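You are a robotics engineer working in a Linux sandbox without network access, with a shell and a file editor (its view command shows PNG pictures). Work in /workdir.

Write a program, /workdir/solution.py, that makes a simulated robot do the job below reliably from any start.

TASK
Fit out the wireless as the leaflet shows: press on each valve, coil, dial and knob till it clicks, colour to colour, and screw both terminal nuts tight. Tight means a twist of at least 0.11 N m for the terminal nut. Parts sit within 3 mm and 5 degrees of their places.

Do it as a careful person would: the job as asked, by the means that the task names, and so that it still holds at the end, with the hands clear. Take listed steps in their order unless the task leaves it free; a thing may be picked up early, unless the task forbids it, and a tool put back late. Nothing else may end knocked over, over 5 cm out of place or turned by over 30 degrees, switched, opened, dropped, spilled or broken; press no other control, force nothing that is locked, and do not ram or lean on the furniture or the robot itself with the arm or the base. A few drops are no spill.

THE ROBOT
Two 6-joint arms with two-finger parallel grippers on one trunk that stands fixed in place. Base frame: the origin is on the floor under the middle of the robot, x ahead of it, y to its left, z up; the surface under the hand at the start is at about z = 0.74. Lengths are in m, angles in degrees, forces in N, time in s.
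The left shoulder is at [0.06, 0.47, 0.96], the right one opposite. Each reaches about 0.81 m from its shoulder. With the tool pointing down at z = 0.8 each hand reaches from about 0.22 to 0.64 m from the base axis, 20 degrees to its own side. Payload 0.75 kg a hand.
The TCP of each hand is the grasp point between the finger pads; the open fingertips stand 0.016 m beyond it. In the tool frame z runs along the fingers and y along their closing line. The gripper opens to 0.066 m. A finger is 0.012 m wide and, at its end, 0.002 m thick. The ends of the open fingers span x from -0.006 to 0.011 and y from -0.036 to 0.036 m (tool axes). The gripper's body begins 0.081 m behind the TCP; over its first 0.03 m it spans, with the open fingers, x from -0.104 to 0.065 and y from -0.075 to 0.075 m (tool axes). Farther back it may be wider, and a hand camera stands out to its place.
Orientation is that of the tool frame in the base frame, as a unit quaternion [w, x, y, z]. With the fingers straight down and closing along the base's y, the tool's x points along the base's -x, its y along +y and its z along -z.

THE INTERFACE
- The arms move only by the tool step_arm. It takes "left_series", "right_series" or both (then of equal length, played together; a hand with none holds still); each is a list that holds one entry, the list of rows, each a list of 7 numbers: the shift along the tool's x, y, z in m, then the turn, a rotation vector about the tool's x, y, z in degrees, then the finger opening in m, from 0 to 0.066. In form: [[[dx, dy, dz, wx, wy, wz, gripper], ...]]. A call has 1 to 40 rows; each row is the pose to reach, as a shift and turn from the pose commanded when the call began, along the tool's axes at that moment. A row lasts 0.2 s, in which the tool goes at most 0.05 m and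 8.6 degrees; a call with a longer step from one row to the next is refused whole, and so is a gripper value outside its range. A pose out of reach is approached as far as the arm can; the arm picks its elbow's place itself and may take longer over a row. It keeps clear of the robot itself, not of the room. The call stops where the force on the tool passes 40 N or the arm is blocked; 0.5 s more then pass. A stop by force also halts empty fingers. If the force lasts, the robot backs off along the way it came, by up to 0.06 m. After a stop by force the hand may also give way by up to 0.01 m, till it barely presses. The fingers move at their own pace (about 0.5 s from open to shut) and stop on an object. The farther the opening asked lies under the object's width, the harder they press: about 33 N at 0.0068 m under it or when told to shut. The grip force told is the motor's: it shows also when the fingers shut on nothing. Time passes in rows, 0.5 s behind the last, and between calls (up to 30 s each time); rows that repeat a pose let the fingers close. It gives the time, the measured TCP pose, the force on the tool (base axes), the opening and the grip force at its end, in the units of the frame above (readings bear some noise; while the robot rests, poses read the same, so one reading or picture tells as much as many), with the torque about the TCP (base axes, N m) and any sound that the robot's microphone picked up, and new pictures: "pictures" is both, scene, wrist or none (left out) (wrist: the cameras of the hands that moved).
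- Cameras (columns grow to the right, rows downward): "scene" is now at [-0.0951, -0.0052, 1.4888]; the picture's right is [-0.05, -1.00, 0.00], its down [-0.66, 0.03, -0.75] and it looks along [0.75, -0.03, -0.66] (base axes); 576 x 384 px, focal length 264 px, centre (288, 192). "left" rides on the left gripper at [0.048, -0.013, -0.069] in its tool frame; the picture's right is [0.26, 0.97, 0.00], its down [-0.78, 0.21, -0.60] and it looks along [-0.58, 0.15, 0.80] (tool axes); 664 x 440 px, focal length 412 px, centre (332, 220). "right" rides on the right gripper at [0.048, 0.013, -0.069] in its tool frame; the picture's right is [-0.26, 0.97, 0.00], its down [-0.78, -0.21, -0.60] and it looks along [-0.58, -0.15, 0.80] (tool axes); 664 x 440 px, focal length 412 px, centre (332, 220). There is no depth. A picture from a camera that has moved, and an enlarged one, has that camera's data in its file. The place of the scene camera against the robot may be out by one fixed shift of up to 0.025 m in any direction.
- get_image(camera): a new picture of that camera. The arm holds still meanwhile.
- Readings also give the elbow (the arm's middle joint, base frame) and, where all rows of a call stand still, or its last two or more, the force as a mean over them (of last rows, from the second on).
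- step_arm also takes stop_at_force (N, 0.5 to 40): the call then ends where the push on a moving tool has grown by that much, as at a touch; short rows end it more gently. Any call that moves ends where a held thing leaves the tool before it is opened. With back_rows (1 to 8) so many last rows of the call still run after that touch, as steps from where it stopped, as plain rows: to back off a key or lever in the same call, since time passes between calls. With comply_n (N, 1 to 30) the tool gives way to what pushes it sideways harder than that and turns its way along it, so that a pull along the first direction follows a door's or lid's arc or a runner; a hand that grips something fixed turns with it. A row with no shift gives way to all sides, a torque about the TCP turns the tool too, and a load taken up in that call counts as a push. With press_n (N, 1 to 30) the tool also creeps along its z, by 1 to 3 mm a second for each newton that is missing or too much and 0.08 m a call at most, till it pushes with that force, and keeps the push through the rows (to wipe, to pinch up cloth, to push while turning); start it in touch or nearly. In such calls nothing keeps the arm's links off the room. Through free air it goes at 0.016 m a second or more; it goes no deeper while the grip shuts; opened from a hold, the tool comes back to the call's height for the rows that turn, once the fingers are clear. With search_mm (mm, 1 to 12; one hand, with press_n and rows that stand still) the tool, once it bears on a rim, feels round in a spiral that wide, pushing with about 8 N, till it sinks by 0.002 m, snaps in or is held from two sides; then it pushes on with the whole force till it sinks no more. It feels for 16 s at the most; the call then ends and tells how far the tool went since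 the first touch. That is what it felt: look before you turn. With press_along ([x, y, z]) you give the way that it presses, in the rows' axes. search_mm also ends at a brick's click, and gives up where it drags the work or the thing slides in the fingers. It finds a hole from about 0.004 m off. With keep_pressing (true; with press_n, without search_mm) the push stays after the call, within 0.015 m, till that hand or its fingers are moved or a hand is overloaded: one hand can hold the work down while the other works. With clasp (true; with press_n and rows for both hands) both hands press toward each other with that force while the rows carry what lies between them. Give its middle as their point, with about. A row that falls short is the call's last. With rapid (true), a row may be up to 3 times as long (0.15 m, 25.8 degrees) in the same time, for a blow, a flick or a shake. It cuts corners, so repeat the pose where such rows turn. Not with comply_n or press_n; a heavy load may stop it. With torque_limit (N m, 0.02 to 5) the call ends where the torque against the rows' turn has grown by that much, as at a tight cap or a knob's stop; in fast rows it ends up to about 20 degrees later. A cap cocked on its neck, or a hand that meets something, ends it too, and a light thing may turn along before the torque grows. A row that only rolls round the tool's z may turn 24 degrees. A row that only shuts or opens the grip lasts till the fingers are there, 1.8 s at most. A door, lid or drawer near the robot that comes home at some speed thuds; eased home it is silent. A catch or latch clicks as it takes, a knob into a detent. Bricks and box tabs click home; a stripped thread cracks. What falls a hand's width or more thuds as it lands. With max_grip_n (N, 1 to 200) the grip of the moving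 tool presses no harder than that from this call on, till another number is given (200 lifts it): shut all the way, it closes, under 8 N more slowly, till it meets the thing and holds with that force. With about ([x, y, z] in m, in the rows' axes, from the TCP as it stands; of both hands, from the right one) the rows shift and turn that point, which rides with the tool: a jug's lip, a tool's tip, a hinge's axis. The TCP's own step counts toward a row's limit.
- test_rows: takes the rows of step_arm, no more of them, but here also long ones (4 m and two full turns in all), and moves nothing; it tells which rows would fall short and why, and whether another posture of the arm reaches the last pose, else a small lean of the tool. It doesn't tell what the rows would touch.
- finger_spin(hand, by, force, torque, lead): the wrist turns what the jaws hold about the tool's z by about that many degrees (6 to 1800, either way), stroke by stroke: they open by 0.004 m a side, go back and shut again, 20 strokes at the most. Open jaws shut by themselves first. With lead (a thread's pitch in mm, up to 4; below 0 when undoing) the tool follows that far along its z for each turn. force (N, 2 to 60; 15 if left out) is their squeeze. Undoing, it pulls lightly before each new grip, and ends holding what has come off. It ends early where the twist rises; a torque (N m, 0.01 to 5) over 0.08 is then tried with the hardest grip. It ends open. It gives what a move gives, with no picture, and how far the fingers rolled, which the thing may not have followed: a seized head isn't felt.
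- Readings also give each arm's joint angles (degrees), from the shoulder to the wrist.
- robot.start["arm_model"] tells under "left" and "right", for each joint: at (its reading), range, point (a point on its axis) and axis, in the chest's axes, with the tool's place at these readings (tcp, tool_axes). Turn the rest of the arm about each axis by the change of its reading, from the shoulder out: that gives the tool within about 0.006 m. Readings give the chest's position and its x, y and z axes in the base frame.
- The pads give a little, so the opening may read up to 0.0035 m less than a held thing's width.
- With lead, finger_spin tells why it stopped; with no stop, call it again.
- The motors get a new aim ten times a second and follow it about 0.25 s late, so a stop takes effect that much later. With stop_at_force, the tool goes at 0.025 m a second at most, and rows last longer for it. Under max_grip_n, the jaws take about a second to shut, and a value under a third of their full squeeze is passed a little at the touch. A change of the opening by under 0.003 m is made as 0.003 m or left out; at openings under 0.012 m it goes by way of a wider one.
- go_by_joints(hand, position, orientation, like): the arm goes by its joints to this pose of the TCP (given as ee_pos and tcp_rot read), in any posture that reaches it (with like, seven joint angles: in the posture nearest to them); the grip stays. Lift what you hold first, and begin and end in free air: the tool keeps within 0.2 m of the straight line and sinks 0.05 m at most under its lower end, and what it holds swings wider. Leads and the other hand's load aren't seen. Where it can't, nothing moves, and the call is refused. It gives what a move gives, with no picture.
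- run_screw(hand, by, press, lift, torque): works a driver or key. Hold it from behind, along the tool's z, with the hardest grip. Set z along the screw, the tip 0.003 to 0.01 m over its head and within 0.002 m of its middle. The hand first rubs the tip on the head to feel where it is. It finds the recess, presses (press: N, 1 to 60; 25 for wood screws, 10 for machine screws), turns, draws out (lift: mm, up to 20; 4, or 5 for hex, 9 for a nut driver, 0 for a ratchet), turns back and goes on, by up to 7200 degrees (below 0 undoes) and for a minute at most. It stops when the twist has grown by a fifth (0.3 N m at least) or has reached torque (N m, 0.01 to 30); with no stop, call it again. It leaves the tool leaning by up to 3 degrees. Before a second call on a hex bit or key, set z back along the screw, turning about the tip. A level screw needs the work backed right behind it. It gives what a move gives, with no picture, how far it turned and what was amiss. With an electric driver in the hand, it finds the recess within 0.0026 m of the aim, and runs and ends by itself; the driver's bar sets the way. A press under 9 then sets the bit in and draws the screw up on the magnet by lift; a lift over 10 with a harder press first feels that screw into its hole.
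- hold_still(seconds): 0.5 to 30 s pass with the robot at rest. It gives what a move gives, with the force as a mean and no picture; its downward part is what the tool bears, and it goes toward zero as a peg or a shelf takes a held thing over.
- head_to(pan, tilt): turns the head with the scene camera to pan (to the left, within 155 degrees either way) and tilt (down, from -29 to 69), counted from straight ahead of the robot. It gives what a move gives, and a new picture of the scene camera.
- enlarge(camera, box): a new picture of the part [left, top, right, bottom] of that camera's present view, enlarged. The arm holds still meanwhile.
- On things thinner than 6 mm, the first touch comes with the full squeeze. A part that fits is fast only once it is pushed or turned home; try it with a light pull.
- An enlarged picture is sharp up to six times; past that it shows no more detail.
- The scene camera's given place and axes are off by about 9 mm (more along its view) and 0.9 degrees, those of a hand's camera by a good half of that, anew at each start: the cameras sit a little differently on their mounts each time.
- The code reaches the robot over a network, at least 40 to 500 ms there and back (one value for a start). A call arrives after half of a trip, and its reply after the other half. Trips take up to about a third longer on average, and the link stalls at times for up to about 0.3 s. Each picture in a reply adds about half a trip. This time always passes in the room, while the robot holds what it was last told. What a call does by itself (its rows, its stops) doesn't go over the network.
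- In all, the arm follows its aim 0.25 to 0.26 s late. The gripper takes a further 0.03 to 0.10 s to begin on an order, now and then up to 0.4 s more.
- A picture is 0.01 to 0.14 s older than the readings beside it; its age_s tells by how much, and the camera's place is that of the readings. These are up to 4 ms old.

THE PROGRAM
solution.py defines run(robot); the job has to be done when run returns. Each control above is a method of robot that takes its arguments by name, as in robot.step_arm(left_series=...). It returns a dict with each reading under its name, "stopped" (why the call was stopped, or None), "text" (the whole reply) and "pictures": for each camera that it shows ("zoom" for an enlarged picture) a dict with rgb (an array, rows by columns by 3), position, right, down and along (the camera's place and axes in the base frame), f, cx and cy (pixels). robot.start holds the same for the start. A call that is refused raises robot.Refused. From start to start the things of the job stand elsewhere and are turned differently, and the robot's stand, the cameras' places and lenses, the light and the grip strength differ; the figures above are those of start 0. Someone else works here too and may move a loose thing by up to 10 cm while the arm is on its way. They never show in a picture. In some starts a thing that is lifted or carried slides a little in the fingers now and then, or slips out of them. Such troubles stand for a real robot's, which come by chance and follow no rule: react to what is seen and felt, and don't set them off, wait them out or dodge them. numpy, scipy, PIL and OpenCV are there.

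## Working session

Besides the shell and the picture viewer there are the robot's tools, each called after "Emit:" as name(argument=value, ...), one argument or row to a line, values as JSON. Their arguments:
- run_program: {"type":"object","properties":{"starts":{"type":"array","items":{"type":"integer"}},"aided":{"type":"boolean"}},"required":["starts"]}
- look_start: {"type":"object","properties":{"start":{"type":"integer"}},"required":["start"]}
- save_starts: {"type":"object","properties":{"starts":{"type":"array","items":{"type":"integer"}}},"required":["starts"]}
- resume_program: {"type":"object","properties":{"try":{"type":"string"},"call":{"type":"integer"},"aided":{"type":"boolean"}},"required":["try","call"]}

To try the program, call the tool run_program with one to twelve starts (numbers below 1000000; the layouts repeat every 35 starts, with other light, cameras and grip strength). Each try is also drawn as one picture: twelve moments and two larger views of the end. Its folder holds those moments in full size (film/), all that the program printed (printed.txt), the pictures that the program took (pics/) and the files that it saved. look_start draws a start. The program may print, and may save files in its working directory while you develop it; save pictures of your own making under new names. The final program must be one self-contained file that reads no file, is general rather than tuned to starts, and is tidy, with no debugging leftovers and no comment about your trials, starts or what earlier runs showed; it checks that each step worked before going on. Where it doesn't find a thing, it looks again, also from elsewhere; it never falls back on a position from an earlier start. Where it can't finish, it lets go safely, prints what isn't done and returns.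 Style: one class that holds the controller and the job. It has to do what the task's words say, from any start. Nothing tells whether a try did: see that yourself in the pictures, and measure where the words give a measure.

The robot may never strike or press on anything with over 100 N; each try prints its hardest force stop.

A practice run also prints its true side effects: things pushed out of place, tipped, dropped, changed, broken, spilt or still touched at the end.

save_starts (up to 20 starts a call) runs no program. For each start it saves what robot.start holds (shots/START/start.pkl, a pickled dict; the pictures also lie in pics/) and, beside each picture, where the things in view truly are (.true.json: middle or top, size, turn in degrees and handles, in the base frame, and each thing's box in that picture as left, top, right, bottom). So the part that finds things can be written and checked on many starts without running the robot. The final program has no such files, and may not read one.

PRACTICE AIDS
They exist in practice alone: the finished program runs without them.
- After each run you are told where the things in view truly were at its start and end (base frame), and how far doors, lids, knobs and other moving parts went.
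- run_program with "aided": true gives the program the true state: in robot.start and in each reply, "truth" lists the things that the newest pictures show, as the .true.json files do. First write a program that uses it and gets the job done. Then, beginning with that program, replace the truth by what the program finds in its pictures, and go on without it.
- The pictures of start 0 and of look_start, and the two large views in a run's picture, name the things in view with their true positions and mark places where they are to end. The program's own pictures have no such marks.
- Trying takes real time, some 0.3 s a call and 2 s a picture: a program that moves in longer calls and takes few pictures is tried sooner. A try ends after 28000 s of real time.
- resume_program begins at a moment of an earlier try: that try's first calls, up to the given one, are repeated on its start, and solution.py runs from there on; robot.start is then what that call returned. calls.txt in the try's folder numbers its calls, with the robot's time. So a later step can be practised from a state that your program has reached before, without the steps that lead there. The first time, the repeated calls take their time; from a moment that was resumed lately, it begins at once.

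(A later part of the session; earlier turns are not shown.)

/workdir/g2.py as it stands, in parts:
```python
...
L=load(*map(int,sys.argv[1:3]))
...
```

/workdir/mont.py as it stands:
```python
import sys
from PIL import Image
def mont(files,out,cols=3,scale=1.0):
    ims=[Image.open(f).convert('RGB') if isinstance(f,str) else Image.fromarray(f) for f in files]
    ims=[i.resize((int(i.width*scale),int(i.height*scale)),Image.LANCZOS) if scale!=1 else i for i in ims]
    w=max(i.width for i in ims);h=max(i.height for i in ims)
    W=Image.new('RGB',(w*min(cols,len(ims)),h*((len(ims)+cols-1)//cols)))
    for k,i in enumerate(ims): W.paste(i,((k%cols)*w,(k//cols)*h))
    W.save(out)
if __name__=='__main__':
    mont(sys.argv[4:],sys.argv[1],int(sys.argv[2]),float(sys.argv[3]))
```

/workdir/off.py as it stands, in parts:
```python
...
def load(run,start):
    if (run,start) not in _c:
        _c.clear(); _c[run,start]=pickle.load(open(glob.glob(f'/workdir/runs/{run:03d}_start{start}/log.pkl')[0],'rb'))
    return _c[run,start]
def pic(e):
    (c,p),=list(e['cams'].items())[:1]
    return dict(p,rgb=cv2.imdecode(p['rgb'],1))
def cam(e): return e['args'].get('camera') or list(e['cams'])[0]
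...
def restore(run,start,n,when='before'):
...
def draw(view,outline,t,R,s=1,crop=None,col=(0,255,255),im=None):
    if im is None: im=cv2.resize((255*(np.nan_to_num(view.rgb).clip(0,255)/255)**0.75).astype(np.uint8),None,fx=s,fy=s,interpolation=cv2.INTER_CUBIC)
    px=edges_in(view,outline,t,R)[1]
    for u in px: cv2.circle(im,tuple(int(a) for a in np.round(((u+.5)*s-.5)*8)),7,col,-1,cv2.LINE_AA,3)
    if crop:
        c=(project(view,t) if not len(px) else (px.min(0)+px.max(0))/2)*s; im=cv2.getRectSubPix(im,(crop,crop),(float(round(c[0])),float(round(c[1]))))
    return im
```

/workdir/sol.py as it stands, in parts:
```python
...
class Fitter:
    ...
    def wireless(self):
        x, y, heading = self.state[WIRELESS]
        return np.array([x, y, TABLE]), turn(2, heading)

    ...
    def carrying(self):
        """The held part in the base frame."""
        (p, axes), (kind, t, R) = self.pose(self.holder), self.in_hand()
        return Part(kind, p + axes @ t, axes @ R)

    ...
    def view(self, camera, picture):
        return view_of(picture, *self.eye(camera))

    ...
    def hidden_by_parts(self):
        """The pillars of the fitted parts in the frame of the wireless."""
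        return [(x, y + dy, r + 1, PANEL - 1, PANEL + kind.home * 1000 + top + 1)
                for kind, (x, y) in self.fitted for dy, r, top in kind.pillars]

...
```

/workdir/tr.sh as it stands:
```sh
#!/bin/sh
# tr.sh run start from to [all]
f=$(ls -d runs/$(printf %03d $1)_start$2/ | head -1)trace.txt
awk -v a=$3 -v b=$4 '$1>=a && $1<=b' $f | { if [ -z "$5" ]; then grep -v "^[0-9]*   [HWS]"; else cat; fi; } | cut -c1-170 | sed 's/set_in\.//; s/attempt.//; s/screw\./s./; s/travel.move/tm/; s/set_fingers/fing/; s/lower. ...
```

Emit:
run_program(
  starts=[145,146,147,148,149,150,151,152,153,154,155,156],
  aided=true,
)

```text
start 145: the program ran to its end; ended at 1306 s after 812 calls; force stops 0; side effects: none; picture: runs/051_start145/film.png
truly, at the start (base frame, m): valve wireless middle [0.521, -0.011, 0.776], turned -78.0 degrees; red valve middle [0.594, -0.354, 0.784], turned -98.0 degrees; yellow valve middle [0.626, -0.257, 0.784], turned -84.0 degrees; green valve middle [0.542, -0.273, 0.784], turned -90.0 degrees; blue valve middle [0.703, -0.357, 0.784], turned -58.0 degrees; orange coil middle [0.683, 0.252, 0.777], turned -121.0 degrees; purple coil middle [0.679, 0.314, 0.77], turned -67.0 degrees; large brown dial middle [0.584, 0.239, 0.752], turned -82.0 degrees; large brown dial middle [0.501, 0.296, 0.752], turned -71.0 degrees; small cream knob middle [0.461, -0.244, 0.749], turned -93.0 degrees; small cream knob middle [0.388, -0.293, 0.749], turned -70.0 degrees; small cream knob middle [0.493, -0.342, 0.749], turned -118.0 degrees; small cream knob middle [0.478, 0.218, 0.749], turned -77.0 degrees; terminal nut middle [0.39, 0.223, 0.748], turned -112.0 degrees; terminal nut middle [0.506, 0.393, 0.748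], turned -64.0 degrees
truly, at the end (base frame, m): valve wireless middle [0.519, -0.012, 0.776], turned -79.0 degrees; red valve middle [0.573, 0.034, 0.84], turned -64.0 degrees; yellow valve middle [0.584, -0.023, 0.84], turned -24.0 degrees; green valve middle [0.596, -0.08, 0.84], turned -65.0 degrees; blue valve middle [0.607, -0.136, 0.84], turned -20.0 degrees; orange coil middle [0.551, 0.145, 0.833], turned -79.0 degrees; purple coil middle [0.561, 0.094, 0.826], turned -78.0 degrees; large brown dial middle [0.463, 0.023, 0.809], turned -96.0 degrees; large brown dial middle [0.447, 0.104, 0.809], turned -93.0 degrees; small cream knob middle [0.556, -0.147, 0.806], turned -126.0 degrees; small cream knob middle [0.545, -0.09, 0.806], turned -80.0 degrees; small cream knob middle [0.533, -0.033, 0.806], turned -112.0 degrees; small cream knob middle [0.522, 0.024, 0.806], turned -79.0 degrees; terminal nut middle [0.472, -0.083, 0.808], turned -128.0 degrees; terminal nut middle [0.487, -0.156, 0.808], turned -10.0 degrees
42 STOP ['travel', 'move', 'send'] stopped in row 5 (left hand): the held thing left the tool; the commanded pose is now the measured one
42 MISHAP RuntimeError the terminal nut has slipped out
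Mishap: the terminal nut has slipped out.
180 TURN OVER terminal nut [472.  448.3 738. ] tip 80
The wireless is fitted out.
812 END fitted 14 tight 2 t 1305.8

start 146: the program ran to its end; ended at 1266 s after 713 calls; force stops 0; side effects: none; picture: runs/051_start146/film.png
truly, at the start (base frame, m): valve wireless middle [0.57, -0.022, 0.776], turned -74.0 degrees; red valve middle [0.59, -0.407, 0.784], turned -79.0 degrees; yellow valve middle [0.704, -0.267, 0.784], turned -54.0 degrees; green valve middle [0.569, -0.326, 0.784], turned -107.0 degrees; blue valve middle [0.648, -0.343, 0.784], turned -76.0 degrees; orange coil middle [0.709, 0.248, 0.777], turned -86.0 degrees; purple coil middle [0.619, 0.35, 0.77], turned -89.0 degrees; large brown dial middle [0.537, 0.245, 0.752], turned -73.0 degrees; large brown dial middle [0.489, 0.363, 0.752], turned -107.0 degrees; small cream knob middle [0.369, -0.174, 0.749], turned -95.0 degrees; small cream knob middle [0.512, -0.301, 0.749], turned -97.0 degrees; small cream knob middle [0.42, -0.314, 0.749], turned -129.0 degrees; small cream knob middle [0.433, 0.214, 0.749], turned -98.0 degrees; terminal nut middle [0.347, 0.21, 0.748], turned -91.0 degrees; terminal nut middle [0.33, 0.322, 0.748], turned -84.0 degrees
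truly, at the end (base frame, m): valve wireless middle [0.569, -0.022, 0.776], turned -74.0 degrees; red valve middle [0.619, 0.028, 0.84], turned -40.0 degrees; yellow valve middle [0.635, -0.027, 0.84], turned 5.0 degrees; green valve middle [0.651, -0.083, 0.84], turned -81.0 degrees; blue valve middle [0.667, -0.139, 0.84], turned -36.0 degrees; orange coil middle [0.588, 0.137, 0.833], turned -74.0 degrees; purple coil middle [0.602, 0.087, 0.826], turned -74.0 degrees; large brown dial middle [0.488, 0.087, 0.809], turned -89.0 degrees; large brown dial middle [0.511, 0.008, 0.809], turned -138.0 degrees; small cream knob middle [0.617, -0.153, 0.806], turned -110.0 degrees; small cream knob middle [0.601, -0.098, 0.806], turned -93.0 degrees; small cream knob middle [0.585, -0.042, 0.806], turned -127.0 degrees; small cream knob middle [0.569, 0.014, 0.806], turned -97.0 degrees; terminal nut middle [0.528, -0.097, 0.808], turned -85.0 degrees; terminal nut middle [0.549, -0.169, 0.808], turned -136.0 degrees
The wireless is fitted out.
713 END fitted 14 tight 2 t 1266.3

start 147: the program ran to its end; ended at 1062 s after 755 calls; force stops 0; side effects: none; picture: runs/051_start147/film.png
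truly, at the start (base frame, m): valve wireless middle [0.593, -0.031, 0.776], turned -78.0 degrees; red valve middle [0.57, -0.41, 0.784], turned -108.0 degrees; yellow valve middle [0.657, -0.313, 0.784], turned -97.0 degrees; green valve middle [0.585, -0.304, 0.784], turned -119.0 degrees; blue valve middle [0.772, -0.367, 0.784], turned -101.0 degrees; orange coil middle [0.706, 0.232, 0.777], turned -52.0 degrees; purple coil middle [0.622, 0.276, 0.77], turned -84.0 degrees; large brown dial middle [0.554, 0.222, 0.752], turned -95.0 degrees; large brown dial middle [0.611, 0.354, 0.752], turned -94.0 degrees; small cream knob middle [0.411, -0.277, 0.749], turned -112.0 degrees; small cream knob middle [0.506, -0.283, 0.749], turned -99.0 degrees; small cream knob middle [0.501, -0.379, 0.749], turned -52.0 degrees; small cream knob middle [0.396, 0.203, 0.749], turned -125.0 degrees; terminal nut middle [0.4, 0.303, 0.748], turned -60.0 degrees; terminal nut middle [0.444, 0.372, 0.748], turned -90.0 degrees
truly, at the end (base frame, m): valve wireless middle [0.593, -0.031, 0.776], turned -78.0 degrees; red valve middle [0.646, 0.017, 0.84], turned -76.0 degrees; yellow valve middle [0.658, -0.04, 0.84], turned -136.0 degrees; green valve middle [0.67, -0.097, 0.84], turned -97.0 degrees; blue valve middle [0.682, -0.154, 0.84], turned -66.0 degrees; orange coil middle [0.623, 0.127, 0.833], turned -78.0 degrees; purple coil middle [0.634, 0.076, 0.826], turned -79.0 degrees; large brown dial middle [0.519, 0.085, 0.809], turned -108.0 degrees; large brown dial middle [0.537, 0.004, 0.809], turned -125.0 degrees; small cream knob middle [0.631, -0.164, 0.806], turned -114.0 degrees; small cream knob middle [0.619, -0.108, 0.806], turned -98.0 degrees;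 small cream knob middle [0.607, -0.051, 0.806], turned -37.0 degrees; small cream knob middle [0.595, 0.006, 0.806], turned -126.0 degrees; terminal nut middle [0.546, -0.102, 0.808], turned -117.0 degrees; terminal nut middle [0.562, -0.175, 0.808], turned -172.0 degrees
The wireless is fitted out.
755 END fitted 14 tight 2 t 1062.0

start 148: the program ran to its end; ended at 1063 s after 700 calls; force stops 0; side effects: none; picture: runs/051_start148/film.png
truly, at the start (base frame, m): valve wireless middle [0.564, 0.0, 0.776], turned -93.0 degrees; red valve middle [0.555, -0.346, 0.784], turned -107.0 degrees; yellow valve middle [0.658, -0.318, 0.784], turned -91.0 degrees; green valve middle [0.542, -0.246, 0.784], turned -88.0 degrees; blue valve middle [0.566, -0.42, 0.784], turned -114.0 degrees; orange coil middle [0.699, 0.25, 0.777], turned -125.0 degrees; purple coil middle [0.623, 0.331, 0.77], turned -70.0 degrees; large brown dial middle [0.594, 0.248, 0.752], turned -98.0 degrees; large brown dial middle [0.484, 0.283, 0.752], turned -93.0 degrees; small cream knob middle [0.446, -0.247, 0.749], turned -89.0 degrees; small cream knob middle [0.41, -0.301, 0.749], turned -124.0 degrees; small cream knob middle [0.475, -0.442, 0.749], turned -103.0 degrees; small cream knob middle [0.384, 0.135, 0.749], turned -85.0 degrees; terminal nut middle [0.357, 0.263, 0.748], turned -122.0 degrees; terminal nut middle [0.47, 0.347, 0.748], turned -55.0 degrees
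truly, at the end (base frame, m): valve wireless middle [0.564, -0.001, 0.776], turned -93.0 degrees; red valve middle [0.627, 0.031, 0.84], turned -69.0 degrees; yellow valve middle [0.625, -0.027, 0.84], turned -75.0 degrees; green valve middle [0.622, -0.085, 0.84], turned -78.0 degrees; blue valve middle [0.619, -0.143, 0.84], turned -74.0 degrees; orange coil middle [0.633, 0.144, 0.833], turned -93.0 degrees; purple coil middle [0.63, 0.092, 0.826], turned -93.0 degrees; large brown dial middle [0.518, 0.046, 0.809], turned -117.0 degrees; large brown dial middle [0.522, 0.129, 0.809], turned -106.0 degrees; small cream knob middle [0.567, -0.14, 0.806], turned -86.0 degrees; small cream knob middle [0.57, -0.082, 0.806], turned -104.0 degrees; small cream knob middle [0.573, -0.024, 0.806], turned -56.0 degrees; small cream knob middle [0.575, 0.034, 0.806], turned -79.0 degrees; terminal nut middle [0.498, -0.133, 0.808], turned -175.0 degrees; terminal nut middle [0.501, -0.058, 0.808], turned -104.0 degrees
140 MISHAP RuntimeError the terminal nut is no longer where it was
Mishap: the terminal nut is no longer where it was.
The wireless is fitted out.
700 END fitted 14 tight 2 t 1063.2

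start 149: the program ran to its end; ended at 1038 s after 708 calls; force stops 0; side effects: none; picture: runs/051_start149/film.png
truly, at the start (base frame, m): valve wireless middle [0.559, -0.027, 0.776], turned -110.0 degrees; red valve middle [0.581, -0.404, 0.784], turned -61.0 degrees; yellow valve middle [0.693, -0.293, 0.784], turned -105.0 degrees; green valve middle [0.573, -0.321, 0.784], turned -57.0 degrees; blue valve middle [0.699, -0.411, 0.784], turned -110.0 degrees; orange coil middle [0.716, 0.224, 0.777], turned -80.0 degrees; purple coil middle [0.62, 0.243, 0.77], turned -113.0 degrees; large brown dial middle [0.543, 0.226, 0.752], turned -84.0 degrees; large brown dial middle [0.615, 0.362, 0.752], turned -96.0 degrees; small cream knob middle [0.41, -0.287, 0.749], turned -80.0 degrees; small cream knob middle [0.504, -0.313, 0.749], turned -85.0 degrees; small cream knob middle [0.391, -0.352, 0.749], turned -113.0 degrees; small cream knob middle [0.361, 0.155, 0.749], turned -99.0 degrees; terminal nut middle [0.382, 0.216, 0.748], turned -107.0 degrees; terminal nut middle [0.491, 0.318, 0.748], turned -99.0 degrees
truly, at the end (base frame, m): valve wireless middle [0.559, -0.028, 0.776], turned -110.0 degrees; red valve middle [0.629, -0.016, 0.84], turned -30.0 degrees; yellow valve middle [0.609, -0.071, 0.84], turned -66.0 degrees; green valve middle [0.589, -0.125, 0.84], turned -40.0 degrees; blue valve middle [0.569, -0.18, 0.84], turned -86.0 degrees; orange coil middle [0.668, 0.09, 0.833], turned -110.0 degrees; purple coil middle [0.65, 0.041, 0.826], turned -111.0 degrees; large brown dial middle [0.558, 0.109, 0.809], turned -62.0 degrees; large brown dial middle [0.529, 0.031, 0.809], turned -128.0 degrees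; small cream knob middle [0.54, -0.107, 0.806], turned -81.0 degrees; small cream knob middle [0.56, -0.053, 0.806], turned -74.0 degrees; small cream knob middle [0.52, -0.162, 0.806], turned -119.0 degrees; small cream knob middle [0.58, 0.002, 0.806], turned -95.0 degrees; terminal nut middle [0.482, -0.064, 0.808], turned -139.0 degrees; terminal nut middle [0.456, -0.134, 0.808], turned -151.0 degrees
The wireless is fitted out.
708 END fitted 14 tight 2 t 1037.8

start 150: the program ran to its end; ended at 1029 s after 703 calls; force stops 0; side effects: none; picture: runs/051_start150/film.png
truly, at the start (base frame, m): valve wireless middle [0.593, -0.027, 0.776], turned -86.0 degrees; red valve middle [0.554, -0.4, 0.784], turned -103.0 degrees; yellow valve middle [0.676, -0.287, 0.784], turned -107.0 degrees; green valve middle [0.586, -0.272, 0.784], turned -67.0 degrees; blue valve middle [0.623, -0.353, 0.784], turned -113.0 degrees; orange coil middle [0.654, 0.221, 0.777], turned -83.0 degrees; purple coil middle [0.721, 0.328, 0.77], turned -85.0 degrees; large brown dial middle [0.535, 0.239, 0.752], turned -75.0 degrees; large brown dial middle [0.469, 0.341, 0.752], turned -116.0 degrees; small cream knob middle [0.434, -0.194, 0.749], turned -104.0 degrees; small cream knob middle [0.499, -0.262, 0.749], turned -80.0 degrees; small cream knob middle [0.484, -0.439, 0.749], turned -89.0 degrees; small cream knob middle [0.465, 0.26, 0.749], turned -56.0 degrees; terminal nut middle [0.385, 0.186, 0.748], turned -65.0 degrees; terminal nut middle [0.568, 0.385, 0.748], turned -101.0 degrees
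truly, at the end (base frame, m): valve wireless middle [0.592, -0.027, 0.776], turned -86.0 degrees; red valve middle [0.652, 0.012, 0.84], turned -72.0 degrees; yellow valve middle [0.656, -0.046, 0.84], turned -49.0 degrees; green valve middle [0.66, -0.104, 0.84], turned -48.0 degrees; blue valve middle [0.664, -0.162, 0.84], turned -80.0 degrees; orange coil middle [0.644, 0.125, 0.833], turned -86.0 degrees; purple coil middle [0.647, 0.073, 0.826], turned -88.0 degrees; large brown dial middle [0.535, 0.097, 0.809], turned -87.0 degrees; large brown dial middle [0.541, 0.014, 0.809], turned -144.0 degrees; small cream knob middle [0.612, -0.165, 0.806], turned -113.0 degrees; small cream knob middle [0.608, -0.107, 0.806], turned -91.0 degrees; small cream knob middle [0.604, -0.05, 0.806], turned -75.0 degrees; small cream knob middle [0.6, 0.008, 0.806], turned -78.0 degrees; terminal nut middle [0.537, -0.091, 0.808], turned -66.0 degrees; terminal nut middle [0.542, -0.166, 0.808], turned 174.0 degrees
The wireless is fitted out.
703 END fitted 14 tight 2 t 1028.6

start 151: the program ran to its end; ended at 1258 s after 720 calls; force stops 0; side effects: none; picture: runs/051_start151/film.png
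truly, at the start (base frame, m): valve wireless middle [0.563, -0.037, 0.776], turned -105.0 degrees; red valve middle [0.57, -0.413, 0.784], turned -99.0 degrees; yellow valve middle [0.728, -0.286, 0.784], turned -87.0 degrees; green valve middle [0.548, -0.294, 0.784], turned -96.0 degrees; blue valve middle [0.756, -0.355, 0.784], turned -73.0 degrees; orange coil middle [0.636, 0.235, 0.777], turned -86.0 degrees; purple coil middle [0.728, 0.29, 0.77], turned -90.0 degrees; large brown dial middle [0.554, 0.238, 0.752], turned -98.0 degrees; large brown dial middle [0.61, 0.357, 0.752], turned -102.0 degrees; small cream knob middle [0.462, -0.277, 0.749], turned -110.0 degrees; small cream knob middle [0.395, -0.27, 0.749], turned -99.0 degrees; small cream knob middle [0.492, -0.326, 0.749], turned -114.0 degrees; small cream knob middle [0.49, 0.253, 0.749], turned -107.0 degrees; terminal nut middle [0.41, 0.279, 0.748], turned -112.0 degrees; terminal nut middle [0.342, 0.211, 0.748], turned -128.0 degrees
truly, at the end (base frame, m): valve wireless middle [0.562, -0.037, 0.776], turned -105.0 degrees; red valve middle [0.631, -0.019, 0.84], turned -66.0 degrees; yellow valve middle [0.616, -0.075, 0.84], turned -69.0 degrees; green valve middle [0.6, -0.131, 0.84], turned -85.0 degrees; blue valve middle [0.585, -0.187, 0.84], turned -51.0 degrees; orange coil middle [0.661, 0.09, 0.833], turned -104.0 degrees; purple coil middle [0.648, 0.039, 0.826], turned -107.0 degrees; large brown dial middle [0.55, 0.1, 0.809], turned -110.0 degrees; large brown dial middle [0.528, 0.02, 0.809], turned -133.0 degrees; small cream knob middle [0.55, -0.117, 0.806], turned -110.0 degrees; small cream knob middle [0.566, -0.061, 0.806], turned -90.0 degrees; small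 cream knob middle [0.535, -0.173, 0.806], turned -110.0 degrees; small cream knob middle [0.581, -0.005, 0.806], turned -120.0 degrees; terminal nut middle [0.488, -0.078, 0.808], turned -142.0 degrees; terminal nut middle [0.468, -0.151, 0.808], turned -152.0 degrees
The wireless is fitted out.
720 END fitted 14 tight 2 t 1258.3

start 152: the program ran to its end; ended at 978 s after 680 calls; force stops 1, the hardest at 40 N; side effects: none; picture: runs/051_start152/film.png
truly, at the start (base frame, m): valve wireless middle [0.599, -0.036, 0.776], turned -104.0 degrees; red valve middle [0.586, -0.417, 0.784], turned -71.0 degrees; yellow valve middle [0.651, -0.318, 0.784], turned -90.0 degrees; green valve middle [0.545, -0.319, 0.784], turned -71.0 degrees; blue valve middle [0.758, -0.283, 0.784], turned -90.0 degrees; orange coil middle [0.663, 0.204, 0.777], turned -111.0 degrees; purple coil middle [0.638, 0.364, 0.77], turned -66.0 degrees; large brown dial middle [0.54, 0.239, 0.752], turned -113.0 degrees; large brown dial middle [0.672, 0.293, 0.752], turned -90.0 degrees; small cream knob middle [0.468, -0.281, 0.749], turned -105.0 degrees; small cream knob middle [0.483, -0.345, 0.749], turned -111.0 degrees; small cream knob middle [0.386, -0.255, 0.749], turned -118.0 degrees; small cream knob middle [0.472, 0.226, 0.749], turned -90.0 degrees; terminal nut middle [0.36, 0.196, 0.748], turned -114.0 degrees; terminal nut middle [0.375, 0.248, 0.748], turned -54.0 degrees
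truly, at the end (base frame, m): valve wireless middle [0.598, -0.037, 0.776], turned -104.0 degrees; red valve middle [0.667, -0.018, 0.84], turned -38.0 degrees; yellow valve middle [0.653, -0.074, 0.84], turned -120.0 degrees; green valve middle [0.639, -0.13, 0.84], turned -58.0 degrees; blue valve middle [0.625, -0.187, 0.84], turned -79.0 degrees; orange coil middle [0.694, 0.092, 0.833], turned -105.0 degrees; purple coil middle [0.682, 0.042, 0.826], turned -107.0 degrees; large brown dial middle [0.563, 0.018, 0.809], turned -128.0 degrees; large brown dial middle [0.582, 0.099, 0.809], turned -140.0 degrees; small cream knob middle [0.575, -0.174, 0.806], turned -100.0 degrees; small cream knob middle [0.603, -0.062, 0.806], turned -90.0 degrees; small cream knob middle [0.589, -0.118, 0.806], turned -119.0 degrees; small cream knob middle [0.616, -0.005, 0.806], turned -98.0 degrees; terminal nut middle [0.508, -0.154, 0.808], turned -144.0 degrees; terminal nut middle [0.526, -0.081, 0.808], turned -41.0 degrees
248 STOP ['press', 'push', 'send'] stopped in row 4 (left hand): the force on the tool passed its limit at 40 N (the readings are from after the stop); the commanded pose is now the measured one
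The wireless is fitted out.
680 END fitted 14 tight 2 t 978.0

start 153: the program ran to its end; ended at 989 s after 607 calls; force stops 22, the hardest at 40 N; side effects: none; picture: runs/051_start153/film.png
truly, at the start (base frame, m): valve wireless middle [0.588, -0.033, 0.776], turned -101.0 degrees; red valve middle [0.555, -0.374, 0.784], turned -78.0 degrees; yellow valve middle [0.74, -0.283, 0.784], turned -89.0 degrees; green valve middle [0.585, -0.271, 0.784], turned -64.0 degrees; blue valve middle [0.669, -0.268, 0.784], turned -103.0 degrees; orange coil middle [0.691, 0.241, 0.777], turned -60.0 degrees; purple coil middle [0.675, 0.338, 0.77], turned -73.0 degrees; large brown dial middle [0.568, 0.235, 0.752], turned -79.0 degrees; large brown dial middle [0.464, 0.301, 0.752], turned -117.0 degrees; small cream knob middle [0.5, -0.279, 0.749], turned -78.0 degrees; small cream knob middle [0.389, -0.309, 0.749], turned -71.0 degrees; small cream knob middle [0.36, -0.392, 0.749], turned -69.0 degrees; small cream knob middle [0.451, 0.217, 0.749], turned -118.0 degrees; terminal nut middle [0.331, 0.221, 0.748], turned -85.0 degrees; terminal nut middle [0.356, 0.302, 0.748], turned -118.0 degrees
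truly, at the end (base frame, m): valve wireless middle [0.552, -0.004, 0.776], turned -115.0 degrees; red valve middle [0.623, 0.001, 0.84], turned -49.0 degrees; yellow valve middle [0.599, -0.051, 0.84], turned -68.0 degrees; green valve middle [0.574, -0.104, 0.84], turned -50.0 degrees; blue valve middle [0.55, -0.156, 0.84], turned -90.0 degrees; orange coil middle [0.671, 0.104, 0.833], turned -115.0 degrees; purple coil middle [0.649, 0.057, 0.826], turned -116.0 degrees; large brown dial middle [0.563, 0.132, 0.809], turned -27.0 degrees; large brown dial middle [0.528, 0.057, 0.809], turned -145.0 degrees; small cream knob middle [0.552, -0.029, 0.806], turned -70.0 degrees; small cream knob middle [0.527, -0.082, 0.806], turned -70.0 degrees; small cream knob middle [0.503, -0.134, 0.806], turned -67.0 degrees; small cream knob middle [0.576, 0.023, 0.806], turned -125.0 degrees; terminal nut middle [0.332, 0.222, 0.748], turned -96.0 degrees; terminal nut middle [0.356, 0.302, 0.748], turned -118.0 degrees
 the left hand does not get where it is to go.
100 STOP ['withdraw', 'move', 'send'] stopped in row 5 (left hand): the force on the tool passed its limit at 40 N (the readings are from after the stop); the commanded pose is now the measured one
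Mishap: the left hand does not get where it is to go.
101 STOP ['withdraw', 'move', 'send'] stopped in row 5 (left hand): the force on the tool passed its limit at 40 N (the readings are from after the stop); the commanded pose is now the measured one
Mishap: the left hand does not get where it is to go.
102 STOP ['withdraw', 'move', 'send'] stopped in row 4 (left hand): the force on the tool passed its limit at 40 N (the readings are from after the stop); the commanded pose is now the measured one
Mishap: the left hand does not get where it is to go.
103 STOP ['withdraw', 'move', 'send'] stopped in row 5 (left hand): the force on the tool passed its limit at 40 N (the readings are from after the stop); the commanded pose is now the measured one
Mishap: the left hand does not get where it is to go.
104 STOP ['withdraw', 'move', 'send'] stopped in row 4 (left hand): the force on the tool passed its limit at 40 N (the readings are from after the stop); the commanded pose is now the measured one
Mishap: the left hand does not get where it is to go.
105 STOP ['withdraw', 'move', 'send'] stopped in row 5 (left hand): the force on the tool passed its limit at 40 N (the readings are from after the stop); the commanded pose is now the measured one
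Mishap: the left hand does not get where it is to go.
106 STOP ['withdraw', 'move', 'send'] stopped in row 5 (left hand): the force on the tool passed its limit at 40 N (the readings are from after the stop); the commanded pose is now the measured one
Mishap: the left hand does not get where it is to go.
107 STOP ['withdraw', 'move', 'send'] stopped in row 5 (left hand): the force on the tool passed its limit at 40 N (the readings are from after the stop); the commanded pose is now the measured one
Mishap: the left hand does not get where it is to go.
108 STOP ['withdraw', 'move', 'send'] stopped in row 5 (left hand): the force on the tool passed its limit at 40 N (the readings are from after the stop); the commanded pose is now the measured one
Mishap: the left hand does not get where it is to go.
273 MISHAP RuntimeError the dial is not where it was
Mishap: the dial is not where it was.
Not done: terminal nut not fitted; terminal nut not fitted.
607 END fitted 12 tight 0 t 988.8

start 154: the program ran to its end; ended at 1039 s after 691 calls; force stops 0; side effects: none; picture: runs/051_start154/film.png
truly, at the start (base frame, m): valve wireless middle [0.592, -0.044, 0.776], turned -81.0 degrees; red valve middle [0.589, -0.336, 0.784], turned -88.0 degrees; yellow valve middle [0.687, -0.311, 0.784], turned -74.0 degrees; green valve middle [0.61, -0.278, 0.784], turned -87.0 degrees; blue valve middle [0.64, -0.397, 0.784], turned -74.0 degrees; orange coil middle [0.689, 0.226, 0.777], turned -62.0 degrees; purple coil middle [0.645, 0.364, 0.77], turned -122.0 degrees; large brown dial middle [0.562, 0.221, 0.752], turned -69.0 degrees; large brown dial middle [0.551, 0.318, 0.752], turned -110.0 degrees; small cream knob middle [0.552, -0.274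, 0.749], turned -107.0 degrees; small cream knob middle [0.579, -0.39, 0.749], turned -57.0 degrees; small cream knob middle [0.476, -0.347, 0.749], turned -109.0 degrees; small cream knob middle [0.486, 0.242, 0.749], turned -96.0 degrees; terminal nut middle [0.349, 0.211, 0.748], turned -54.0 degrees; terminal nut middle [0.505, 0.394, 0.748], turned -84.0 degrees
truly, at the end (base frame, m): valve wireless middle [0.592, -0.044, 0.776], turned -81.0 degrees; red valve middle [0.647, 0.0, 0.84], turned -66.0 degrees; yellow valve middle [0.656, -0.057, 0.84], turned -73.0 degrees; green valve middle [0.665, -0.115, 0.84], turned -67.0 degrees; blue valve middle [0.674, -0.172, 0.84], turned -38.0 degrees; orange coil middle [0.63, 0.112, 0.833], turned -80.0 degrees; purple coil middle [0.638, 0.06, 0.826], turned -84.0 degrees; large brown dial middle [0.525, 0.075, 0.809], turned -83.0 degrees; large brown dial middle [0.537, -0.007, 0.809], turned -139.0 degrees; small cream knob middle [0.605, -0.065, 0.806], turned -122.0 degrees; small cream knob middle [0.623, -0.18, 0.806], turned -69.0 degrees; small cream knob middle [0.614, -0.122, 0.806], turned -100.0 degrees; small cream knob middle [0.596, -0.008, 0.806], turned -110.0 degrees; terminal nut middle [0.553, -0.187, 0.808], turned -94.0 degrees; terminal nut middle [0.541, -0.112, 0.808], turned -151.0 degrees
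The wireless is fitted out.
691 END fitted 14 tight 2 t 1038.8

start 155: the program ran to its end; ended at 1181 s after 697 calls; force stops 0; side effects: none; picture: runs/051_start155/film.png
truly, at the start (base frame, m): valve wireless middle [0.59, -0.023, 0.776], turned -74.0 degrees; red valve middle [0.553, -0.36, 0.784], turned -118.0 degrees; yellow valve middle [0.71, -0.287, 0.784], turned -111.0 degrees; green valve middle [0.581, -0.267, 0.784], turned -108.0 degrees; blue valve middle [0.762, -0.367, 0.784], turned -75.0 degrees; orange coil middle [0.657, 0.253, 0.777], turned -91.0 degrees; purple coil middle [0.662, 0.354, 0.77], turned -83.0 degrees; large brown dial middle [0.56, 0.233, 0.752], turned -81.0 degrees; large brown dial middle [0.54, 0.345, 0.752], turned -97.0 degrees; small cream knob middle [0.371, -0.223, 0.749], turned -79.0 degrees; small cream knob middle [0.427, -0.29, 0.749], turned -106.0 degrees; small cream knob middle [0.486, -0.415, 0.749], turned -74.0 degrees; small cream knob middle [0.402, 0.214, 0.749], turned -86.0 degrees; terminal nut middle [0.331, 0.235, 0.748], turned -102.0 degrees; terminal nut middle [0.481, 0.268, 0.748], turned -70.0 degrees
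truly, at the end (base frame, m): valve wireless middle [0.589, -0.023, 0.776], turned -75.0 degrees; red valve middle [0.64, 0.027, 0.84], turned -91.0 degrees; yellow valve middle [0.655, -0.029, 0.84], turned -121.0 degrees; green valve middle [0.67, -0.085, 0.84], turned -109.0 degrees; blue valve middle [0.686, -0.141, 0.84], turned -47.0 degrees; orange coil middle [0.61, 0.136, 0.833], turned -75.0 degrees; purple coil middle [0.624, 0.086, 0.826], turned -77.0 degrees; large brown dial middle [0.509, 0.088, 0.809], turned -96.0 degrees; large brown dial middle [0.531, 0.007, 0.809], turned -125.0 degrees; small cream knob middle [0.635, -0.155, 0.806], turned -85.0 degrees; small cream knob middle [0.605, -0.043, 0.806], turned -99.0 degrees; small cream knob middle [0.62, -0.099, 0.806], turned -46.0 degrees; small cream knob middle [0.59, 0.013, 0.806], turned -82.0 degrees; terminal nut middle [0.567, -0.169, 0.808], turned -153.0 degrees; terminal nut middle [0.547, -0.097, 0.808], turned -93.0 degrees
The wireless is fitted out.
697 END fitted 14 tight 2 t 1180.4

start 156: the program ran to its end; ended at 1031 s after 690 calls; force stops 0; side effects: none; picture: runs/051_start156/film.png
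truly, at the start (base frame, m): valve wireless middle [0.564, -0.006, 0.776], turned -84.0 degrees; red valve middle [0.576, -0.348, 0.784], turned -67.0 degrees; yellow valve middle [0.642, -0.265, 0.784], turned -83.0 degrees; green valve middle [0.572, -0.262, 0.784], turned -107.0 degrees; blue valve middle [0.682, -0.417, 0.784], turned -76.0 degrees; orange coil middle [0.69, 0.241, 0.777], turned -70.0 degrees; purple coil middle [0.645, 0.304, 0.77], turned -105.0 degrees; large brown dial middle [0.559, 0.251, 0.752], turned -96.0 degrees; large brown dial middle [0.569, 0.336, 0.752], turned -92.0 degrees; small cream knob middle [0.479, -0.267, 0.749], turned -70.0 degrees; small cream knob middle [0.348, -0.304, 0.749], turned -128.0 degrees; small cream knob middle [0.468, -0.335, 0.749], turned -65.0 degrees; small cream knob middle [0.476, 0.214, 0.749], turned -89.0 degrees; terminal nut middle [0.4, 0.245, 0.748], turned -110.0 degrees; terminal nut middle [0.45, 0.276, 0.748], turned -113.0 degrees
truly, at the end (base frame, m): valve wireless middle [0.564, -0.006, 0.776], turned -84.0 degrees; red valve middle [0.622, 0.035, 0.84], turned -36.0 degrees; yellow valve middle [0.628, -0.022, 0.84], turned -125.0 degrees; green valve middle [0.634, -0.08, 0.84], turned -85.0 degrees; blue valve middle [0.641, -0.138, 0.84], turned -42.0 degrees; orange coil middle [0.61, 0.148, 0.833], turned -83.0 degrees; purple coil middle [0.616, 0.096, 0.826], turned -84.0 degrees; large brown dial middle [0.512, 0.034, 0.809], turned -116.0 degrees; large brown dial middle [0.503, 0.116, 0.809], turned -111.0 degrees; small cream knob middle [0.583, -0.085, 0.806], turned -81.0 degrees; small cream knob middle [0.589, -0.143, 0.806], turned -126.0 degrees;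 small cream knob middle [0.577, -0.028, 0.806], turned -61.0 degrees; small cream knob middle [0.571, 0.03, 0.806], turned -99.0 degrees; terminal nut middle [0.511, -0.072, 0.808], turned -127.0 degrees; terminal nut middle [0.519, -0.146, 0.808], turned -178.0 degrees
The wireless is fitted out.
690 END fitted 14 tight 2 t 1031.3
```

```bash
cd /workdir; ./tr.sh 51 153 28 92 all | grep -v "^[0-9]* [HW] " | cut -c1-150 | head -90; cat g2.py
```

```text
31 l prepare.survey.survey_views.tm 9 F [-11.6 1. -2.6] Tz -0.04 w 0.0661 
33 l prepare.survey.survey_views.park.tm 9 F [9.4 -1.6 0.9] Tz -0.01 w 0.0661 
34 r prepare.survey.survey_views.tm 9 F [-10.4 -1.9 -1.8] Tz 0.07 w 0.0661 
36 r prepare.survey.survey_views.park.tm 9 F [7.5 1.8 0.3] Tz 0.1 w 0.0661 
36 missing []
36 PLAN 0 terminal nut left lean 51 cost 6 [336.2 226. 738.9] [526.4 -71.3 800. ]
37 l finish.fetch.take.inspect.tm 15 F [0.6 0.1 4.9] Tz -0.09 w 0.0661 
39 l finish.fetch.take.reach_for.tm 18 F [-6. 1.4 5.1] Tz -0.01 w 0.0409 
40 l finish.fetch.take.pick_up.move 3 F [-5.1 1.8 5.8] Tz -0.02 w 0.0409 
41 S3 terminal nut 0.75 [1. 0.8 0.8]
42 l finish.fetch.take.pick_up.nudge 4 F [-6. 1.4 5.3] Tz -0.01 w 0.0409 
43 S3 terminal nut 0.71 [-0.6 0.1 -0.3]
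44 l finish.fetch.take.pick_up.nudge 3 F [-2.6 0.5 6.7] Tz -0.04 w 0.0409 
45 l finish.fetch.take.pick_up.close_on.fing 3 F [-3.1 0.9 6.3] Tz 0.06 w 0.0249 
46 l finish.fetch.take.pick_up.move 5 F [6.9 -2.3 -10.3] Tz -0.16 w 0.0249 
48 l finish.tm 14 F [-11.5 14.2 2.4] Tz 0.0 w 0.0249 off [-2.2 -0.3 37.8] tilt 0.8 
49 r finish.watch.tm 12 F [-6.2 -5. 1.6] Tz 0.09 w 0.0661 
51 LOOK [-2.3 -2.4 37.3] tilt 1.1 true [-2.7 -2.6 36. ] tilt 2
52 l finish.move 4 F [1.7 -2.6 4.4] Tz 0.01 w 0.0249 off [0.4 1. 28.5] tilt 0.4 
53 l finish.ln 3 F [-11.9 17.2 2.7] Tz 0.01 w 0.0249 off [-0.5 -0.6 23.6] tilt 0.8 
55 LOOK [-0.6 -1. 23.4] tilt 0.7 true [-0.7 -1.6 23. ] tilt 2
56 l finish.ln 4 F [-4.4 4.6 3.3] Tz -0.04 w 0.0249 off [1.9 0.5 22.1] tilt 0.7 
57 l finish.ln 4 F [6. -7.5 1.1] Tz 0.07 w 0.0249 off [-1.8 -0.6 19.2] tilt 0.9 
58 l finish.ln 4 F [-4.6 4.2 3.8] Tz 0.0 w 0.0249 off [1. 0.8 18.3] tilt 0.6 
59 l finish.ln 3 F [2.1 -1. 3.6] Tz 0.03 w 0.0249 off [-0.2 -0.9 18.7] tilt 0.5 
60 l finish.ln 4 F [4.2 -3.9 6.1] Tz 0.08 w 0.0249 off [0.3 -1.5 16.6] tilt 0.2 
61 l finish.ln 4 F [2.7 -3.8 6.3] Tz 0.02 w 0.0249 off [0.8 -1.5 16.3] tilt 0.6 
63 LOOK [0.2 -0. 16.4] tilt 6.0 true [0.3 -0.6 15. ] tilt 5
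63 SETIN terminal_nut sight False
64 r finish.watch.park.tm 12 F [0.8 -0.1 -6.7] Tz 0.1 w 0.0661 
65 r finish.watch.tm 17 F [-10.4 -4.1 1.4] Tz 0.16 w 0.0661 
66 l finish.move 11 F [1.5 -2.6 3.6] Tz 0.01 w 0.0249 off [1.2 1.4 29.2] tilt 0.2 
67 l finish.ln 4 F [-4. 7.5 5.6] Tz 0.11 w 0.0249 off [-2.5 0.1 18.8] tilt 0.6 
69 LOOK [-2.2 -0.4 18.4] tilt 0.5 true [-2.7 -0.6 18. ] tilt 0
70 l finish.ln 4 F [-4.3 4. 5.6] Tz -0.01 w 0.0249 off [-1.2 -1. 16.9] tilt 0.1 
71 l finish.ln 2 F [1.5 -2.9 5.2] Tz 0.0 w 0.0249 off [-0.5 -1.3 16.7] tilt 0.3 
72 l finish.ln 3 F [-4.3 5.5 8.8] Tz 0.02 w 0.0249 off [0.3 -2. 16.6] tilt 0.8 
74 LOOK [-0.3 -2. 16.9] tilt 1.0 true [-0.7 -1.6 17. ] tilt 1
74 SETIN terminal_nut sight False
75 l finish.move 8 F [-1. 2.8 4.6] Tz 0.06 w 0.0249 off [1. -0.9 33.5] tilt 0.2 
76 l finish.ln 5 F [-0.3 -2.8 4. ] Tz 0.0 w 0.0249 off [1.5 -1.5 25.1] tilt 0.5 
78 LOOK [1.7 -1.4 24.7] tilt 0.4 true [1.3 -0.6 24. ] tilt 0
79 l finish.ln 3 F [2. -2.5 3.5] Tz 0.0 w 0.0249 off [2. 0.7 20. ] tilt 0.3 
80 l finish.ln 4 F [2. -2.7 3. ] Tz 0.05 w 0.0249 off [-1.2 -1.1 18.3] tilt 0.2 
81 l finish.ln 4 F [-0.8 0.6 4. ] Tz -0.02 w 0.0249 off [0.6 1. 16.5] tilt 0.4 
82 l finish.feel 3 F [0.9 -0.9 -0.2] Tz 0.07 w 0.0241 off [2.6 -2.2 3.4] tilt 2.7 
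82 STOP ['fit', 'set_in', 'feel'] stopped in row 3 (left hand): it sank and bears again, or is held from two sides; the commanded pose is now the meas
82 SHORT
84 LOOK [9.9 -11.2 0.7] tilt 3.2 true [-0.7 -0.6 10. ] tilt 0
84 SETIN terminal_nut feel False
85 r finish.watch.park.tm 16 F [9.4 2.8 1.8] Tz 0.08 w 0.0661 
86 r finish.watch.tm 11 F [-3.5 -6.5 1.4] Tz -0.19 w 0.0661 
87 l finish.move 12 F [-1. 2.4 -1.1] Tz 0.02 w 0.0241 off [8.4 -9.3 0.9] tilt 2.5 
87 STOP ['set_in', 'move', 'send'] stopped in row 4 (left hand): the force on the tool passed its limit at 40 N (the readings are from after the stop)
87 MISHAP RuntimeError the left hand does not get where it is to go
87 PREPARE again
88 l prepare.withdraw.move 11 F [2.9 -2.9 -0.5] Tz -0.01 w 0.0241 off [6.6 -8.4 0.5] tilt 1.2 
88 STOP ['withdraw', 'move', 'send'] stopped in row 4 (left hand): the force on the tool passed its limit at 40 N (the readings are from after the sto
88 PREPARE again
89 l prepare.withdraw.move 11 F [2.2 -3.4 -0.4] Tz 0.0 w 0.0241 off [5.4 -7.4 0.2] tilt 0.7 
89 STOP ['withdraw', 'move', 'send'] stopped in row 3 (left hand): the force on the tool passed its limit at 40 N (the readings are from after the sto
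89 PREPARE again
90 l prepare.withdraw.move 11 F [2.7 -3.7 -0.7] Tz -0.03 w 0.0241 off [4.6 -6.9 0.3] tilt 0.5 
90 STOP ['withdraw', 'move', 'send'] stopped in row 3 (left hand): the force on the tool passed its limit at 40 N (the readings are from after the sto
90 PREPARE again
91 l prepare.withdraw.move 11 F [0.6 -2.4 0.1] Tz -0.01 w 0.0241 off [3. -5.7 -0. ] tilt 0.8 
91 STOP ['withdraw', 'move', 'send'] stopped in row 3 (left hand): the force on the tool passed its limit at 40 N (the readings are from after the sto
91 PREPARE again
92 l prepare.withdraw.move 11 F [3.2 -4.8 -1.3] Tz 0.02 w 0.0241 off [1.5 -4.6 -0.1] tilt 1.7 
92 STOP ['withdraw', 'move', 'send'] stopped in row 4 (left hand): the force on the tool passed its limit at 40 N (the readings are from after the sto
92 PREPARE again
from off import *
import sys
L=load(*map(int,sys.argv[1:3]))
for e in L[int(sys.argv[3])-1:int(sys.argv[4])]:
    if e['name'] in('step_arm','go_by_joints'):
        h='left' if 'left_series' in e['args'] or e['args'].get('hand')=='left' else 'right'
        print(e['n'],e['by'][-4:-1],h,e[h+'_joint angles'],np.array(e[h+'_ee_pos'])*1000,[ (k,v) for k,v in e.items() if 'out of reach' in k])
```

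View /workdir/runs/051_start153/film.png

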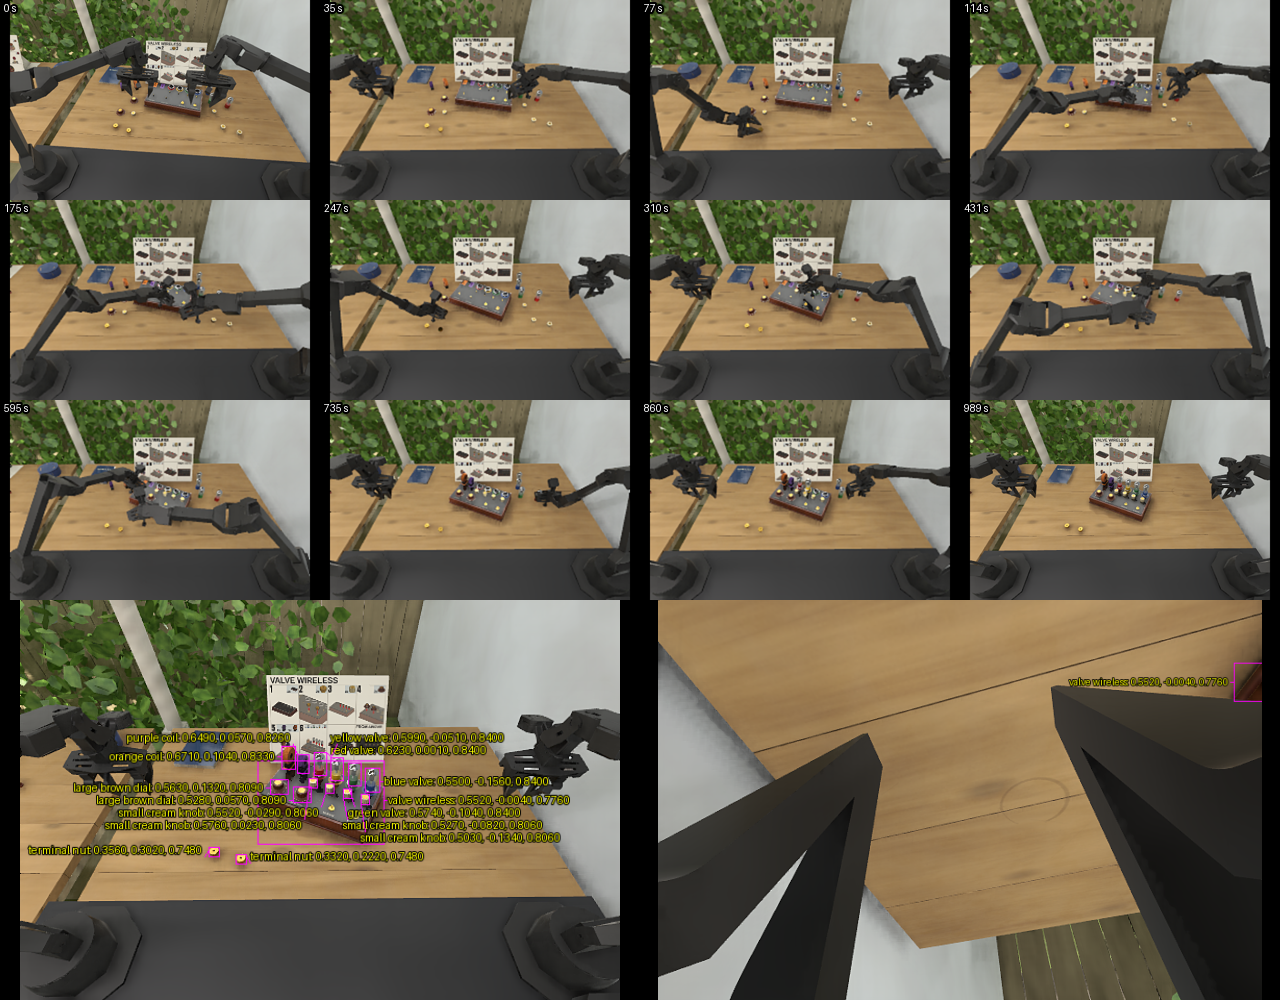

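```bash
cd /workdir; ./tr.sh 51 153 76 86 all | grep "^[0-9]* [HW] " | cut -c1-100; python3 g2.py 51 153 81 82 | cut -c1-250; cat > m4.py <<'EOF'
from off import *
import sys
run,st=int(sys.argv[1]),int(sys.argv[2]); L=load(run,st); ims=[]
for n in map(int,sys.argv[3:]):
    e=L[n-1]; f=restore(run,st,n); f.state=L[n]['before']['state']; v=f.view(cam(e),pic(e)); c=f.carrying()
    im=draw(v,partial(wireless_outline,pillars=f.hidden_by_parts()),*f.wireless(),col=(255,0,255))
    ims.append(cv2.resize(draw(v,c.kind.outline,c.t,c.R,im=im),(664,440)))
cv2.imwrite('v/a.png',np.vstack([np.hstack(ims[k:k+2]) for k in range(0,len(ims),2)])[...,::-1])
EOF
python3 m4.py 51 153 77 78 83 84
```

```text
77 W left 0.75/214 [0.1 -0.2 0.3] [-0. -0.1 0.1]
77 H left 0.64/108 [-0.3 0.4 0.2] [-0.1 -0.2 -0. ]
78 W right 0.77/272 [0.1 -0.1 0.5] [0.1 0.1 -0.1]
78 H right 0.76/81 [-0.3 0.5 -0.1] [3.8 1.6 -0.1]
83 W left 0.56/178 [1. 0.4 -0.1] [0.2 0. 0.1]
83 H left 0.60/108 [2.5 -2.5 -0.5] [-0.1 0.3 0. ]
84 W right 0.74/270 [0. 1.4 -0.4] [-0. -0. -0.2]
84 H right NONE
81 ['set_in', 'lower', 'nudge'] left [50.8, 54.1, 0.0, 64.5, -2.9, 4.5, 4.1] [508.7 -78.5 835. ] []
82 ['fit', 'set_in', 'feel'] left [50.8, 56.1, 0.0, 64.8, -5.0, -0.3, 5.6] [509.5 -81.4 821.6] [('left hand out of reach, approached as far as the arm can', "row 3 (row 3: the arm can't take that pose from this posture; short by 0.0 m and 0.0 degrees
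```

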